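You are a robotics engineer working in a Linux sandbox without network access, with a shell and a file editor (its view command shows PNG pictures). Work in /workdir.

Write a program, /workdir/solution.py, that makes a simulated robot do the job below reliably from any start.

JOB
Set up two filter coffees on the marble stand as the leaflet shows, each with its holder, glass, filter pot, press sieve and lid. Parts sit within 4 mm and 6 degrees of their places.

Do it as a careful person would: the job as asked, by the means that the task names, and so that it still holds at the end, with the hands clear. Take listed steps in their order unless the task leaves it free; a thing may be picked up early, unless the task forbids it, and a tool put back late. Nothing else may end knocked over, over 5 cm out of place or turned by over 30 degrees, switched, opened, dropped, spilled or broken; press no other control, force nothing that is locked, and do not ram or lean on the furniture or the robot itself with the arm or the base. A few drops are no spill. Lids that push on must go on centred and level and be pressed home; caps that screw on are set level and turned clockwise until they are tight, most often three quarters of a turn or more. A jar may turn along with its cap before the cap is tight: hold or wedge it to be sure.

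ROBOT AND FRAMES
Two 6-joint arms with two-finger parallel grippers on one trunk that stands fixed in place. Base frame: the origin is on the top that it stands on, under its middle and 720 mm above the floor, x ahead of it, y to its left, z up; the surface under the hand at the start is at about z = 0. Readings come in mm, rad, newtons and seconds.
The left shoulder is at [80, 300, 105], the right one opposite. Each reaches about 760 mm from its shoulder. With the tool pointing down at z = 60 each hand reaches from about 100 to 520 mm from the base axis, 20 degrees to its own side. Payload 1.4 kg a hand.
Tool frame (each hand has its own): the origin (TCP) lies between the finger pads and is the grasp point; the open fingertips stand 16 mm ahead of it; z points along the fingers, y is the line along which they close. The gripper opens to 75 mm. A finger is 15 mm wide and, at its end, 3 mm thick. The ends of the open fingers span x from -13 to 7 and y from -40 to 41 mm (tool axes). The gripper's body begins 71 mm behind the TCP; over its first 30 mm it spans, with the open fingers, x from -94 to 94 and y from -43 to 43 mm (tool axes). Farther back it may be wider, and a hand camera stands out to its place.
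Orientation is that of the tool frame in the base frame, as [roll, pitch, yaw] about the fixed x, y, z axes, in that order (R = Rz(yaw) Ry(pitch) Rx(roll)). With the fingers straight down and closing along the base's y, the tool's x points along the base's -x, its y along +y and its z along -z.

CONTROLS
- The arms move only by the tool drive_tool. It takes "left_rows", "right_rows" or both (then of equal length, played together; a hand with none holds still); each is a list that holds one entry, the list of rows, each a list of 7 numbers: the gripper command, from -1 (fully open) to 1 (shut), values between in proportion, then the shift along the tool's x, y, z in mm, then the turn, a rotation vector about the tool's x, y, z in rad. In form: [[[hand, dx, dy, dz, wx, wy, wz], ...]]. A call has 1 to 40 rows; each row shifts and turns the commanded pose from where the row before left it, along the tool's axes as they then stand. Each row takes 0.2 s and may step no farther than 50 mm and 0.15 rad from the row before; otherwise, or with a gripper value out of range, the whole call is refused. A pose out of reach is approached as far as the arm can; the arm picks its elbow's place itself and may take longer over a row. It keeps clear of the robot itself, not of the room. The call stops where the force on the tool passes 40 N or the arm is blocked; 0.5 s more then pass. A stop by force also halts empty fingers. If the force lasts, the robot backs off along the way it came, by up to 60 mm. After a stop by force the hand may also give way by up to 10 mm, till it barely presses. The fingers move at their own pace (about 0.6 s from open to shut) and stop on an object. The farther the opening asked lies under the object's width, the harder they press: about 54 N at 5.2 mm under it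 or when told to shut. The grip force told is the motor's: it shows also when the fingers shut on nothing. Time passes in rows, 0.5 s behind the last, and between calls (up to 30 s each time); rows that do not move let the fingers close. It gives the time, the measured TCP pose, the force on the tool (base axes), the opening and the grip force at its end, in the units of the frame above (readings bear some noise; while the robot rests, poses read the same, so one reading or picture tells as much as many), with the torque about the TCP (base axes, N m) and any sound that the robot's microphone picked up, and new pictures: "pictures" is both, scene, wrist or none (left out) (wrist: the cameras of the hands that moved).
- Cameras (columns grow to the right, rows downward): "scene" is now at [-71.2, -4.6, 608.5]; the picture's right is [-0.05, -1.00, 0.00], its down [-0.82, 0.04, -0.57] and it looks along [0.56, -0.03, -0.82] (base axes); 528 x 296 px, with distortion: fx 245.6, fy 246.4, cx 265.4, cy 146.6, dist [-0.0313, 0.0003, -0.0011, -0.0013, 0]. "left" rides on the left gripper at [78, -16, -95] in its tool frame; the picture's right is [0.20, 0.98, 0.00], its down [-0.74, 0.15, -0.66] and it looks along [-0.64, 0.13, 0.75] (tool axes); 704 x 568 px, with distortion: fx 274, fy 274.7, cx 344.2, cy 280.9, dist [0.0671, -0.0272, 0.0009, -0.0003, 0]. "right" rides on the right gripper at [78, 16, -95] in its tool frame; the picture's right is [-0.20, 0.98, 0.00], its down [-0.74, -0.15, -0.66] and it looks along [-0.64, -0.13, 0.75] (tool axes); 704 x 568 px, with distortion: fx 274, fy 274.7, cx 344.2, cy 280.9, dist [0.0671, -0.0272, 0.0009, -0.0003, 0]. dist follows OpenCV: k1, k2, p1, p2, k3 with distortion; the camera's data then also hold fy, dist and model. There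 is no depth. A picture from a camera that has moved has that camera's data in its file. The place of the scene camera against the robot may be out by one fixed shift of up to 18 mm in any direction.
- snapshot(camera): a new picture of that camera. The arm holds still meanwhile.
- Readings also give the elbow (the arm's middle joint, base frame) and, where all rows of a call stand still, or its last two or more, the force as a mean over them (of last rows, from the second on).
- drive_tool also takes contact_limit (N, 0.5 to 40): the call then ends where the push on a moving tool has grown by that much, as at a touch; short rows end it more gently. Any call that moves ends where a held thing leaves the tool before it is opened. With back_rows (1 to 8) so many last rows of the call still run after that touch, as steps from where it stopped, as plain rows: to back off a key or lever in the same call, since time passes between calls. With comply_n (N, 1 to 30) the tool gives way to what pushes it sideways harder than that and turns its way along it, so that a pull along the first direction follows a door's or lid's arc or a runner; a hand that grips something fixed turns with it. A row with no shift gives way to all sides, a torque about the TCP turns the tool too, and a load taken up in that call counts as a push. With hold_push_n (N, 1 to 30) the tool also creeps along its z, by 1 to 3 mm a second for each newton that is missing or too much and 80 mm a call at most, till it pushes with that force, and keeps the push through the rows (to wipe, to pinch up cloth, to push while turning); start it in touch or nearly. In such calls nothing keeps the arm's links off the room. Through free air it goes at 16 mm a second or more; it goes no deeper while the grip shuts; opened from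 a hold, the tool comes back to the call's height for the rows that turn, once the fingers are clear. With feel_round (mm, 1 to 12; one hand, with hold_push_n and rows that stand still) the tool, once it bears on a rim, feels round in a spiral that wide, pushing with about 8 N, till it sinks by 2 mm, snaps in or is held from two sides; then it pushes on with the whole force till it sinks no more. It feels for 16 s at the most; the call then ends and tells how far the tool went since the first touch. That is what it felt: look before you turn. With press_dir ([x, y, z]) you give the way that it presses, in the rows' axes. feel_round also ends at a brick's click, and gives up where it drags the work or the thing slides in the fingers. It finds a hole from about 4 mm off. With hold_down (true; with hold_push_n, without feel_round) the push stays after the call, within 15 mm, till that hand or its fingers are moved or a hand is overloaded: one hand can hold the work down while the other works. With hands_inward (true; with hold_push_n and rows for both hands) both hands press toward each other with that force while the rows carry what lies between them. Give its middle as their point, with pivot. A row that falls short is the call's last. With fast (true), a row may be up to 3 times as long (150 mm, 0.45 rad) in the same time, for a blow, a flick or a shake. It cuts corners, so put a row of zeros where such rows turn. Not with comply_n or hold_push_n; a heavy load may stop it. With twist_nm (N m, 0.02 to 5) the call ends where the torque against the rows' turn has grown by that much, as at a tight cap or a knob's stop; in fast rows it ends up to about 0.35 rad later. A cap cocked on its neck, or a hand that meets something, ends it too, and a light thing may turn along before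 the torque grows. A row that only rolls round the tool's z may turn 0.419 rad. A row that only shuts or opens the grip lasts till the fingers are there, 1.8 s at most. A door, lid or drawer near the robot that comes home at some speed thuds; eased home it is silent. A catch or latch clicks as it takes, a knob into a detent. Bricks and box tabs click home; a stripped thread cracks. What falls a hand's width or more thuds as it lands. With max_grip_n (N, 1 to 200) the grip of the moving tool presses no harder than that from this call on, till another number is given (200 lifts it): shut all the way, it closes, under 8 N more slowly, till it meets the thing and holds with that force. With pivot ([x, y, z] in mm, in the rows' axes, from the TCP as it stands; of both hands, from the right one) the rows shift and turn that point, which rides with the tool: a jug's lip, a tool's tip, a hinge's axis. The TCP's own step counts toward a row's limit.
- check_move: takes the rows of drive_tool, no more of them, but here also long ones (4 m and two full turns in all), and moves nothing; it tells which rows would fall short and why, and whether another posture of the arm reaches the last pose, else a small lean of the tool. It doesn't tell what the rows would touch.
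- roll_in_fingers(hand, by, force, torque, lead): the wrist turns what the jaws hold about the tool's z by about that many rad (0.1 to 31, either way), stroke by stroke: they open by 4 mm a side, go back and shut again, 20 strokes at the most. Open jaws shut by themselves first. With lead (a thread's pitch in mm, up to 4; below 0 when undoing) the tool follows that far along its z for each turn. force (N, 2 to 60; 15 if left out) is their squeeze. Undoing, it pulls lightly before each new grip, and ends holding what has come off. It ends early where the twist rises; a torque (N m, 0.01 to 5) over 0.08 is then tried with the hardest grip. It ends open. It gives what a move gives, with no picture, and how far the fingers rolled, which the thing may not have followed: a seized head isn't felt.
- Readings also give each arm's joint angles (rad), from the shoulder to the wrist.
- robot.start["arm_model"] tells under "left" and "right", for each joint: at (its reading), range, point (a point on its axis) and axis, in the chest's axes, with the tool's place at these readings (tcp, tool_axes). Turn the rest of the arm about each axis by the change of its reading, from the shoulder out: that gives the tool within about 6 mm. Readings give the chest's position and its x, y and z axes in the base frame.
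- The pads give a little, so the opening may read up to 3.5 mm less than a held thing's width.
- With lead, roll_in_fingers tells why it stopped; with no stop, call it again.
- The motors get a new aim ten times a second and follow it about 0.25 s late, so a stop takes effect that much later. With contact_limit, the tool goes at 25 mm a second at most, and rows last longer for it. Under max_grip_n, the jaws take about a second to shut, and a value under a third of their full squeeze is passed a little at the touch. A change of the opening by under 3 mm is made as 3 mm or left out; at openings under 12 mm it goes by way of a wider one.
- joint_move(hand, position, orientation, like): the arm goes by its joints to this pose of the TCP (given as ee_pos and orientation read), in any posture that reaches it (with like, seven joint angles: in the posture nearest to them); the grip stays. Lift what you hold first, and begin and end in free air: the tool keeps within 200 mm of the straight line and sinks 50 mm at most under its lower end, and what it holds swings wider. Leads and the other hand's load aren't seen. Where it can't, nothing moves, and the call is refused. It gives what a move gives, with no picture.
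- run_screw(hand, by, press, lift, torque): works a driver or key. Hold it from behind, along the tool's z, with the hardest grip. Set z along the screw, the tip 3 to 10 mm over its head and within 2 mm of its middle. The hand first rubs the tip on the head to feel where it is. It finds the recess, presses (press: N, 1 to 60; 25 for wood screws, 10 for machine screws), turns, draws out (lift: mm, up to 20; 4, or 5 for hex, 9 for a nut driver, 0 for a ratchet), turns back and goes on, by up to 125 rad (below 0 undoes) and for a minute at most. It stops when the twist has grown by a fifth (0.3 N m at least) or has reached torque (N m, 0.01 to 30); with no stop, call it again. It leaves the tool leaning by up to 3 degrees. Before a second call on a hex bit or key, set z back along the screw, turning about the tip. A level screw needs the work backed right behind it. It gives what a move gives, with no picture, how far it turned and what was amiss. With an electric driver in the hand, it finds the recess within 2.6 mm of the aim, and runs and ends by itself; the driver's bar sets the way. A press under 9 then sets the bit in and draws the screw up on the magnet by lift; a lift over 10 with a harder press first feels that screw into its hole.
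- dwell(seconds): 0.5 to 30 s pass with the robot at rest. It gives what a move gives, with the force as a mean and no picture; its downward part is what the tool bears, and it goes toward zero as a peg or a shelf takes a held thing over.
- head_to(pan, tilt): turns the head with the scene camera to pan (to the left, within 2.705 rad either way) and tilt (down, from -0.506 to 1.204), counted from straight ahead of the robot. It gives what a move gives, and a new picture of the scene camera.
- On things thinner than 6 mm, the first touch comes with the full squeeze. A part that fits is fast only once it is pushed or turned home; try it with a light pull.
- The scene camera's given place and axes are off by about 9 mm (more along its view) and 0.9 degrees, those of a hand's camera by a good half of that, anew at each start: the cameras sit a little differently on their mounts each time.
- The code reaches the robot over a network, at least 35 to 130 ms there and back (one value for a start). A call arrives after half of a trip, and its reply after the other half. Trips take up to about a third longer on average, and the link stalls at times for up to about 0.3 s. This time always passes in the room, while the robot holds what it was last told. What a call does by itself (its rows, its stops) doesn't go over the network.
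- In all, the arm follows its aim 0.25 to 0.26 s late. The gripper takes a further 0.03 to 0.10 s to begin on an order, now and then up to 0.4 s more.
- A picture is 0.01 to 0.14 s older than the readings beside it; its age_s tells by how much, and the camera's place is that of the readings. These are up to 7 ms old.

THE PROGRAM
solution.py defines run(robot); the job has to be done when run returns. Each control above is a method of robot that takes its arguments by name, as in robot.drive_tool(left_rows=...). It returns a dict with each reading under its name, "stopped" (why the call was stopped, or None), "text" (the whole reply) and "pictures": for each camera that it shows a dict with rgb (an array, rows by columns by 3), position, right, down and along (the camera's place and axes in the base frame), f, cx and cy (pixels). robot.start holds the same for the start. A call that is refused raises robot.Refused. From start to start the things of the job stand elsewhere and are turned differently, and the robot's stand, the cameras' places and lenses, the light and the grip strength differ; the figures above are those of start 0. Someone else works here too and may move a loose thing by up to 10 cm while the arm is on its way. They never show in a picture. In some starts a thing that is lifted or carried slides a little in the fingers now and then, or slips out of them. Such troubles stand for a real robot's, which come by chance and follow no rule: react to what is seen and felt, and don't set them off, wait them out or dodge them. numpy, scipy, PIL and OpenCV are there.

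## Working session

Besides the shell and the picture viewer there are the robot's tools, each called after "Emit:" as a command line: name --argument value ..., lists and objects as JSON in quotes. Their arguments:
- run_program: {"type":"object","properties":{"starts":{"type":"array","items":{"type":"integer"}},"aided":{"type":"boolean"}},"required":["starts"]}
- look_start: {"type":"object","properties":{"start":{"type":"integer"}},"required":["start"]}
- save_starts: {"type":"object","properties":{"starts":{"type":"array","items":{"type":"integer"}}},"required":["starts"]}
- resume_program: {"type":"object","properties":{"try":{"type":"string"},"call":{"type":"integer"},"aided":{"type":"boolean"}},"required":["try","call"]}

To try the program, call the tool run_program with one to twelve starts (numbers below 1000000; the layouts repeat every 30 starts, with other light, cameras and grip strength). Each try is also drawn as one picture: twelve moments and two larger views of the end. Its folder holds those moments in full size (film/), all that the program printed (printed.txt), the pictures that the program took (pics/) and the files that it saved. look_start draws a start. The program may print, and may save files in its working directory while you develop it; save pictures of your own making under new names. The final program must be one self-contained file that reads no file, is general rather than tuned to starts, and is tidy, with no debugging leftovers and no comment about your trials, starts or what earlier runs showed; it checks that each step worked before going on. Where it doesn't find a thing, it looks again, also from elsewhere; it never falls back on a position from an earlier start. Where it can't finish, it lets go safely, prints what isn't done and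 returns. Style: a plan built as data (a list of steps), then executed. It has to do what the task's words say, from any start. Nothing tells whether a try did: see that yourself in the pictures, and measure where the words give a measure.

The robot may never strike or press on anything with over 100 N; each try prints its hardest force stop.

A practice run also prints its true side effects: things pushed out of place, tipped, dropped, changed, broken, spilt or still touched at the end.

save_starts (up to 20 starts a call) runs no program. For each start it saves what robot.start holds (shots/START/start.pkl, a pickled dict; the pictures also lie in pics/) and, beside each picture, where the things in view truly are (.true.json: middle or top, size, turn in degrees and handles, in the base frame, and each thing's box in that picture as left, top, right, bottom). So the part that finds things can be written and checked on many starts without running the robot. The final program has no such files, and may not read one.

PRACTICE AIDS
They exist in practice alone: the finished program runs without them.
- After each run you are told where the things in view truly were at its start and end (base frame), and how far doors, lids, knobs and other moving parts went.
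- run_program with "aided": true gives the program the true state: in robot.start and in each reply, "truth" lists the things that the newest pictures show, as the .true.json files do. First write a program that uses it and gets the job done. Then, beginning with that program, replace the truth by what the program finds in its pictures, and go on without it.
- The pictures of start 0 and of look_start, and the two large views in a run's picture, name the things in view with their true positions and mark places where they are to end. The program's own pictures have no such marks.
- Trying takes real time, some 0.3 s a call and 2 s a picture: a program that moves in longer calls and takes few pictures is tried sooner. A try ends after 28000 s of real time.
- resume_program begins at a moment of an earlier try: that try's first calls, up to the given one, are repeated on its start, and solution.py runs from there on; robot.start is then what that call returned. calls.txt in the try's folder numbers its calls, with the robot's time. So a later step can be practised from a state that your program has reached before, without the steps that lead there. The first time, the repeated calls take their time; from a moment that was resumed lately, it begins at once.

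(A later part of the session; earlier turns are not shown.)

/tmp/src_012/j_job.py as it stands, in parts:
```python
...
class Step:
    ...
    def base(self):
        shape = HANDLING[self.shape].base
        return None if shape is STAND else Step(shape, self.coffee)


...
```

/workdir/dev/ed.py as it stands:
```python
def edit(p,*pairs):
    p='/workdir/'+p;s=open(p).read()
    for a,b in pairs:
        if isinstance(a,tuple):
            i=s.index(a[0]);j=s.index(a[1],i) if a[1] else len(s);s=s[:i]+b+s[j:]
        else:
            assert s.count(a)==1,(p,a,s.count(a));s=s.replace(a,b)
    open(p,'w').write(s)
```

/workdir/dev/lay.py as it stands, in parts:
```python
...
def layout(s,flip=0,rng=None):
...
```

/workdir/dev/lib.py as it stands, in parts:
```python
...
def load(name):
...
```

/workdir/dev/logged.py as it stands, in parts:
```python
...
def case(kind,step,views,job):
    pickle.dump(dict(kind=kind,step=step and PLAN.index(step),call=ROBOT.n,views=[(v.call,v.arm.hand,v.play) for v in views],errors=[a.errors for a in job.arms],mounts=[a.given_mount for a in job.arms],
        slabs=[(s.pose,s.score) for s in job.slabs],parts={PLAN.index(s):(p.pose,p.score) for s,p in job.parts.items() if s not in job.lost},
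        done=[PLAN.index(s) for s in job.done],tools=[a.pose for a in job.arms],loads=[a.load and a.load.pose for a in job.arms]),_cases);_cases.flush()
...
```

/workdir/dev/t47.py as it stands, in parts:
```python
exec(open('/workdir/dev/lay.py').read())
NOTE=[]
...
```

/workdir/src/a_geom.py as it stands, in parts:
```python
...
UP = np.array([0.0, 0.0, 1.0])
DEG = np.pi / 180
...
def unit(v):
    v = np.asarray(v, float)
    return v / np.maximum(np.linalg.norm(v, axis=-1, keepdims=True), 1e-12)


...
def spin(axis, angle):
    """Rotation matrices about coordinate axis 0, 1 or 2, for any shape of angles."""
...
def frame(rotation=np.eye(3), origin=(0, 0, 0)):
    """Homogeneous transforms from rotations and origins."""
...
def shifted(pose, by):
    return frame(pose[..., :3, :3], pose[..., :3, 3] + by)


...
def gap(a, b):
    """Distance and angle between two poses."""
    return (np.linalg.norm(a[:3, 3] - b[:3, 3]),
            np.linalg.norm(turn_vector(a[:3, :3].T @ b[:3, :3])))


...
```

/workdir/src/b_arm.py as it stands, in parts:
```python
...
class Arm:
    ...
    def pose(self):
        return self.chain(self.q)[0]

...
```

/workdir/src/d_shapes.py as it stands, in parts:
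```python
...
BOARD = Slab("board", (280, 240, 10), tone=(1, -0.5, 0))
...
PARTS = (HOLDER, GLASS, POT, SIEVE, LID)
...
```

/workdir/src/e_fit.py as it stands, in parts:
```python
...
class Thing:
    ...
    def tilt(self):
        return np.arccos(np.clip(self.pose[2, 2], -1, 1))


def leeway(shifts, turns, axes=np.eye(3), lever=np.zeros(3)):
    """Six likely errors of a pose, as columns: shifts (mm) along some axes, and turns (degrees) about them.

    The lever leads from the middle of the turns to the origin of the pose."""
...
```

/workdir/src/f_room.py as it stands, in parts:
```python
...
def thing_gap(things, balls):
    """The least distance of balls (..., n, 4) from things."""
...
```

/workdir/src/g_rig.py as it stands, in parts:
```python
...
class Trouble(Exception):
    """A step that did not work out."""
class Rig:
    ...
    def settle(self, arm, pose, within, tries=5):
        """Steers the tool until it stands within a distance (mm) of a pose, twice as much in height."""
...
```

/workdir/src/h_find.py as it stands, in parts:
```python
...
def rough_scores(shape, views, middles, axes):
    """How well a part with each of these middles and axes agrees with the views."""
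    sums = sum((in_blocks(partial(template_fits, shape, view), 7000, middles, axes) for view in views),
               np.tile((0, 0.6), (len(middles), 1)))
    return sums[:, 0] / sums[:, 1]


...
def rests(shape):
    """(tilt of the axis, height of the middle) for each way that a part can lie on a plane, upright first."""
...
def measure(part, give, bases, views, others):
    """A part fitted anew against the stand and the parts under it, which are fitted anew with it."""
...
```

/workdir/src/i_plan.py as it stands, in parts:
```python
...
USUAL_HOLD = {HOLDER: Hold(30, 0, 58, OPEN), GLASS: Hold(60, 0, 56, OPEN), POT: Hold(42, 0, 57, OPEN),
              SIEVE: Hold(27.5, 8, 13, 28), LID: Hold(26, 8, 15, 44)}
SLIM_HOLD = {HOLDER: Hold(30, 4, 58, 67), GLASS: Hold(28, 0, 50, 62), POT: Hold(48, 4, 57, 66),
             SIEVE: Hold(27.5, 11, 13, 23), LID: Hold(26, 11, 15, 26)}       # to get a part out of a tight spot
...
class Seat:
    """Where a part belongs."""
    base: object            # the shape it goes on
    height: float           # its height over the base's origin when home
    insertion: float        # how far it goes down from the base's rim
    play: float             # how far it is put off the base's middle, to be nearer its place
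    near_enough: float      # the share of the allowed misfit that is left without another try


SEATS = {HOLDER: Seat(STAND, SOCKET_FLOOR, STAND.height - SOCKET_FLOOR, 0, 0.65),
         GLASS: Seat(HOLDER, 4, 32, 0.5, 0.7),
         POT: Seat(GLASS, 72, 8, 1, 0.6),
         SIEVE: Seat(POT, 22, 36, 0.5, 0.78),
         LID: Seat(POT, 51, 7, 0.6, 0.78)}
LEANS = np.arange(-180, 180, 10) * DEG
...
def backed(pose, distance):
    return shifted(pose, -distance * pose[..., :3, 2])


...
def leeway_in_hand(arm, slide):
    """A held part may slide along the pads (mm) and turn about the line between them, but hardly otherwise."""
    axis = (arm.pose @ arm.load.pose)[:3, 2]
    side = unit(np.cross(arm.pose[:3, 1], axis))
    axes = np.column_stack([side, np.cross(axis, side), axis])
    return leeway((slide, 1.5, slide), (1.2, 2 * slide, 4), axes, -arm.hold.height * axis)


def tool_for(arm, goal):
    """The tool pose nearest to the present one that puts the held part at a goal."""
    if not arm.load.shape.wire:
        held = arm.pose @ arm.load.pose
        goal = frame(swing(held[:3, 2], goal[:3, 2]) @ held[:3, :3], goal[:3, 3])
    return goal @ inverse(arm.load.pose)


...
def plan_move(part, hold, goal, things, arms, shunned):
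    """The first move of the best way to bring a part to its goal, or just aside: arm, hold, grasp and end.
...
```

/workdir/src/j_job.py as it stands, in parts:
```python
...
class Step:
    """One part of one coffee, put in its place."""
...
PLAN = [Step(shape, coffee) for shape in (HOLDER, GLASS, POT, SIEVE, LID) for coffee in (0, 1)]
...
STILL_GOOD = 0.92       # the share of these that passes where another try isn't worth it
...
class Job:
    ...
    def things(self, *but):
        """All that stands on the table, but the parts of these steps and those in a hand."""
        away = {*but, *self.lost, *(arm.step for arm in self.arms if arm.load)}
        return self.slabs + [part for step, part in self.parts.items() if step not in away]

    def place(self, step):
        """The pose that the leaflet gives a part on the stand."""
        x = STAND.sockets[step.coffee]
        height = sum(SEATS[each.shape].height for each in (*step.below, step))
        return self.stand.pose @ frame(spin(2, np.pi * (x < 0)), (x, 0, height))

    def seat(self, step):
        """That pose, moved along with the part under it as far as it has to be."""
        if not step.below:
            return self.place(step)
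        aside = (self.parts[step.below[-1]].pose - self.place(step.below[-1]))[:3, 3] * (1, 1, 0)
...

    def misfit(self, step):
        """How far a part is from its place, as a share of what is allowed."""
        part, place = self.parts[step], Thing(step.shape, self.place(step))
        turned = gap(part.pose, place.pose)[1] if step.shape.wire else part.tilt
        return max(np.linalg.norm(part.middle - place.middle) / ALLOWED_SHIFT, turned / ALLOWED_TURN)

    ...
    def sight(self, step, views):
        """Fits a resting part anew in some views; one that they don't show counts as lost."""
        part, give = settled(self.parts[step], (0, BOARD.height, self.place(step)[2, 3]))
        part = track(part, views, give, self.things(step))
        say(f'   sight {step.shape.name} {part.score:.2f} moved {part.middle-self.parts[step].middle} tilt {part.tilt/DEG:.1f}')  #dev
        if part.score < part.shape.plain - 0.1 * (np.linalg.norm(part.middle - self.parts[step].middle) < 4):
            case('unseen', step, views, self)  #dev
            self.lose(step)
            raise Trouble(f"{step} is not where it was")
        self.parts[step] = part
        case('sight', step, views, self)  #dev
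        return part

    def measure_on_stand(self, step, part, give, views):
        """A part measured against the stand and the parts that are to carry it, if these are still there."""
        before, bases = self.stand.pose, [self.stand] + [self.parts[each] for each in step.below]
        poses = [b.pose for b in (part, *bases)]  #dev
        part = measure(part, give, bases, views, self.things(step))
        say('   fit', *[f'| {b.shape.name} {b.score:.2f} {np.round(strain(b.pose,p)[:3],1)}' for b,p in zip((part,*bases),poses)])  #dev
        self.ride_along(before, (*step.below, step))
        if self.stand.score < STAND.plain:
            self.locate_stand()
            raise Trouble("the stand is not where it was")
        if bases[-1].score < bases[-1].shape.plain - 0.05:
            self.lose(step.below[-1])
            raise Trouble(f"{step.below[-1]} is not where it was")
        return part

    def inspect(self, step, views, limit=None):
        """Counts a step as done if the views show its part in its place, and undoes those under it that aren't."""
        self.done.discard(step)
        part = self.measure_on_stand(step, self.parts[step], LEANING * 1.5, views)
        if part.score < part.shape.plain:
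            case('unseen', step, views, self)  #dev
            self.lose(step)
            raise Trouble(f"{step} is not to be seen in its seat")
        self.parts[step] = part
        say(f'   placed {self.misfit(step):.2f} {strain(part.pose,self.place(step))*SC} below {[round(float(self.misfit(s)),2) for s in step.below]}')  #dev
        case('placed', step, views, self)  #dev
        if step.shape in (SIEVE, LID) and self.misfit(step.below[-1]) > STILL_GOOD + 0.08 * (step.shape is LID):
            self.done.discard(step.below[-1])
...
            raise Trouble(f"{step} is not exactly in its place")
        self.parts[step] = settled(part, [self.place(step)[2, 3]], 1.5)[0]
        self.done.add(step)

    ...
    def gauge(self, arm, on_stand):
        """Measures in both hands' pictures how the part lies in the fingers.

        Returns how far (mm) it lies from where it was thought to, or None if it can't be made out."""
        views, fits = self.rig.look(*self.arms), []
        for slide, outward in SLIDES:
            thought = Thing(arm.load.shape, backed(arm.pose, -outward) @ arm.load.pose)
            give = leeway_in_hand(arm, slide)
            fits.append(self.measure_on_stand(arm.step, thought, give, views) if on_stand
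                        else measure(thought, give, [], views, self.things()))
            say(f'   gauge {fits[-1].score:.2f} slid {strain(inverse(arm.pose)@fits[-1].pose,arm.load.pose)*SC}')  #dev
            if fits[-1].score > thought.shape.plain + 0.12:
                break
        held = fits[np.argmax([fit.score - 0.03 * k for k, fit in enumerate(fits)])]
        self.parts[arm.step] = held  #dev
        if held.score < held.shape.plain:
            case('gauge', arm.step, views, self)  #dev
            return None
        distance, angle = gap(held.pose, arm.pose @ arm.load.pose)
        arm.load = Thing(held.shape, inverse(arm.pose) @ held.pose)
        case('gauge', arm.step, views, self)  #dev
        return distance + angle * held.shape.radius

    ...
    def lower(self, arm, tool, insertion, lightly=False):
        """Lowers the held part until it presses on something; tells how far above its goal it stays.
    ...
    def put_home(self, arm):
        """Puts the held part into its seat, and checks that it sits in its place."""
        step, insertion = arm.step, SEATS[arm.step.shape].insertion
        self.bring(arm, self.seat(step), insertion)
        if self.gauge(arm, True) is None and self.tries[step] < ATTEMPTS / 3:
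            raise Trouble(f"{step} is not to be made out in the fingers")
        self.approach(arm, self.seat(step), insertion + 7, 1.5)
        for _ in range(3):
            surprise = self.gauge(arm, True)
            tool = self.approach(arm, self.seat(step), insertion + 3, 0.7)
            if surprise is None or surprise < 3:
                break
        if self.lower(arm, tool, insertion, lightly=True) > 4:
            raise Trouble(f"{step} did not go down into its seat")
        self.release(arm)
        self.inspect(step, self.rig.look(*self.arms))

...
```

```bash
cd /workdir && grep -h '!!' runs/01[2-6]*/notes.txt | sed 's/^\[[0-9]*\] //; s/the \(left\|right\) \(coffee.s \)\?//' | sort | uniq -c | sort -rn | head -30; grep -l slipped runs/*/notes.txt; python - <<'E'
exec(open('dev/ed.py').read())
edit('src/e_fit.py',
('''        return np.arccos(np.clip(self.pose[2, 2], -1, 1))
''','''        return np.arccos(np.clip(self.pose[2, 2], -1, 1))

    def is_seen(self, expected):
        """Whether its fit shows it plainly, or faintly but just where it was expected."""
        return self.score > self.shape.plain - 0.12 * (np.linalg.norm(self.middle - expected.middle) < 4)
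'''))
edit('src/j_job.py',
("if part.score < part.shape.plain - 0.1 * (np.linalg.norm(part.middle - self.parts[step].middle) < 4):","if not part.is_seen(self.parts[step]):"),
("if bases[-1].score < bases[-1].shape.plain - 0.05:","if not bases[-1].is_seen(bases[-1]):"),
("""        if part.score < part.shape.plain:
            case('unseen'""","""        if not part.is_seen(self.parts[step]):
            case('unseen'"""),
("""        if self.misfit(step) > (limit or (SEATS[step.shape].near_enough if self.tries[step] < 6 else STILL_GOOD)):
""","""        if self.misfit(step) > (limit or min(SEATS[step.shape].near_enough + 0.04 * self.tries[step], STILL_GOOD)):
"""),
("""        self.parts[arm.step] = held  #dev
        if held.score < held.shape.plain:
""","""        thought = Thing(held.shape, arm.pose @ arm.load.pose)
        self.parts[arm.step] = held  #dev
        if not held.is_seen(thought):
"""),
("gap(held.pose, arm.pose @ arm.load.pose)","gap(held.pose, thought.pose)"),
("""            thought = Thing(arm.load.shape, backed(arm.pose, -outward) @ arm.load.pose)
            give = leeway_in_hand(arm, slide)
            fits.append(self.measure_on_stand(arm.step, thought, give, views) if on_stand
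                        else measure(thought, give, [], views, self.things()))
""","""            guess = Thing(arm.load.shape, backed(arm.pose, -outward) @ arm.load.pose)
            give = leeway_in_hand(arm, slide)
            fits.append(self.measure_on_stand(arm.step, guess, give, views) if on_stand
                        else measure(guess, give, [], views, self.things()))
"""),
("> thought.shape.plain + 0.12","> guess.shape.plain + 0.12"),
('''    def seat(self, step):
        """That pose, moved along with the part under it as far as it has to be."""''',
'''    def seat(self, step, share=0.5):
        """That pose, moved along with the part under it as far as a share of the play between them requires."""'''),
("        return shifted(self.place(step), aside - unit(aside) * min(SEATS[step.shape].play, np.linalg.norm(aside)))",
 "        play = min(share * SEATS[step.shape].play, np.linalg.norm(aside))\n        return shifted(self.place(step), aside - unit(aside) * play)"),
('''        if self.lower(arm, tool, insertion, lightly=True) > 4:
            raise Trouble(f"{step} did not go down into its seat")
''','''        height = self.lower(arm, tool, insertion, lightly=True)
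        if height > 4:
            raise Trouble(f"{step} did not go down into its seat")
        self.rig.settle(arm, shifted(tool_for(arm, self.seat(step, 1)), (height + 0.5) * UP), 0.8, 3)
'''))
edit('src/i_plan.py',
("    play: float             # how far it is put off the base's middle, to be nearer its place","    play: float             # how far it can sit off the base's middle"),
("0, 0.65),","0, 0.6),"),("32, 0.5, 0.7)","32, 1.6, 0.58)"),("8, 1, 0.6)","8, 1.8, 0.6)"),("36, 0.5, 0.78)","36, 1, 0.75)"),("7, 0.6, 0.78)","7, 1.2, 0.75)"))
E
cat > dev/t51.py <<'E'
# planner on fallen parts
exec(open('/workdir/dev/lay.py').read())
NOTE=[]
def say(*a): NOTE.append(' '.join(map(str,a)))
rng=np.random.default_rng(int(sys.argv[1]))
for sh in [s for s in PARTS if s.name in sys.argv[2:]]:
  for tilt,h in rests(sh)[1:]:
    out=[]
    for k in range(3):
        J=layout(int(rng.choice([2,4,6,8,10,12])));st=Step(sh,0)
        for s in PLAN[:PLAN.index(st)]: J.parts[s]=Thing(s.shape,J.place(s))
        while True:
            p=np.array([rng.uniform(150,480),rng.uniform(-400,400),5,0])
            if thing_gap([t for t in J.things(st) if t.shape is not BOARD],(p+(0,0,12,0))[None])>55 and min(np.linalg.norm(p[:2]-a.base[:2]) for a in J.arms)>160: break
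        g=10*(thing_gap(J.slabs[2:],p[None])<0)
        J.parts[st]=Thing(sh,frame(spin(2,rng.uniform(0,7))@spin(1,tilt)@spin(2,rng.choice([1.2,-1.2,3.14])),[*p[:2],g+h])@frame(origin=-sh.height/2*UP));w=[]
        for n in range(5):
            way=plan_move(J.parts[st],USUAL_HOLD[sh],g:=J.seat(st),J.things(st),J.arms,[]) or plan_move(J.parts[st],SLIM_HOLD[sh],None,J.things(st),J.arms,[])
            x=NOTE[-1].split();w.append(x[1][1:]+x[2][0]+x[4]+'s'*bool(way and way[1] is SLIM_HOLD[sh]))
            if not way: w.append('FAIL');break
            if way[-1] is g: break
            J.parts[st]=Thing(sh,way[-1])
        out.append('>'.join(w))
    print(sh.name,f'{tilt/DEG:.0f} {h:.0f}:',' | '.join(out),flush=True)
E
export OMP_NUM_THREADS=1; python dev/t51.py 0 holder glass lid > v/p0.txt 2>&1 & python dev/t51.py 1 pot sieve > v/p1.txt 2>&1; wait; cat v/p0.txt v/p1.txt
```

```text
     34 !! arm finds no free way
     21 !! a move was cut short: out of reach
     10 !! holder did not go down into its seat
      8 !! no hand can move the sieve
      7 !! pot is not exactly in its place
      6 !! no hand can move glass
      6 !! lid is not to be made out in the fingers
      6 !! hand has met something
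      6 !! glass is not exactly in its place
      4 !! glass is not where it was
      3 !! lid is not exactly in its place
      3 !! holder is not where it was
      3 !! glass can't be put down as it is held
      2 !! sieve is not where it was
      2 !! sieve is not exactly in its place
      2 !! holder is not exactly in its place
      1 !! pot is not where it was
      1 !! lid is not where it was
      1 !! holder can't be put down as it is held
      1 !! a move was cut short: stopped in row 12 (right hand): the held thing left the tool; the commanded pose is now the measured one
      1 !! a move was cut short: stopped in row 11 (right hand): the held thing left the tool; the commanded pose is now the measured one
holder 90 29: .00l-180>FAIL | .31r-40>.65r40 | .00l-180>FAIL
holder 180 17: .00l-180>FAIL | .00l-180>FAIL | .00l-180>FAIL
glass 86 27: .35r110>.65r60 | .25r130>.71l-40 | .39l90>.66l60
glass 180 40: .11l-130>.45l60 | .32l130s>.38l90>.74l50 | .09l-130>.51l60
lid 136 15: .00l-180>FAIL | .00l-180>FAIL | .00l-180>FAIL
lid 180 16: .00l-180>FAIL | .00l-180>FAIL | .00l-180>FAIL
pot 44 37: .78r50 | .77r30 | .90l20
pot 95 31: .60r-50 | .47r90 | .71l-50
pot 180 29: .00l-180>FAIL | .00l-180>FAIL | .00l-180>FAIL
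sieve 122 14: .00l-180>FAIL | .00l-180>FAIL | .00l-180>FAIL
sieve 180 17: .00l-180>FAIL | .00l-180>FAIL | .00l-180>FAIL
```

```bash
cd /workdir && ls && wc -l src/*.py && cat mk.sh && ls runs
```

```text
__pycache__
dev
ev.sh
mk.sh
mont.py
nv.sh
pics
runs
shots
solution.py
src
start0
v
   120 src/a_geom.py
   140 src/b_arm.py
   172 src/c_cam.py
   208 src/d_shapes.py
   179 src/e_fit.py
   157 src/f_room.py
   100 src/g_rig.py
   278 src/h_find.py
   178 src/i_plan.py
   523 src/j_job.py
  2055 total
#!/bin/sh
cd /workdir && cat src/[a-j]_*.py dev/logged.py > solution.py && python -m py_compile solution.py && echo ok
003_start5
004_start7
005_start2
005_start7
006_start2
007_start2
008_start0
009_start1
009_start13
009_start15
009_start19
009_start4
009_start5
009_start6
009_start9
010_start0
010_start1
011_start0
011_start1
012_start0
012_start1
012_start4
012_start9
013_start0
013_start19
013_start2
013_start3
013_start5
013_start6
013_start7
013_start9
014_start0
014_start19
014_start2
014_start29
014_start5
014_start6
014_start7
014_start9
015_start12
015_start6
016_start0
016_start1
016_start11
016_start18
016_start19
016_start23
016_start4
016_start8
```

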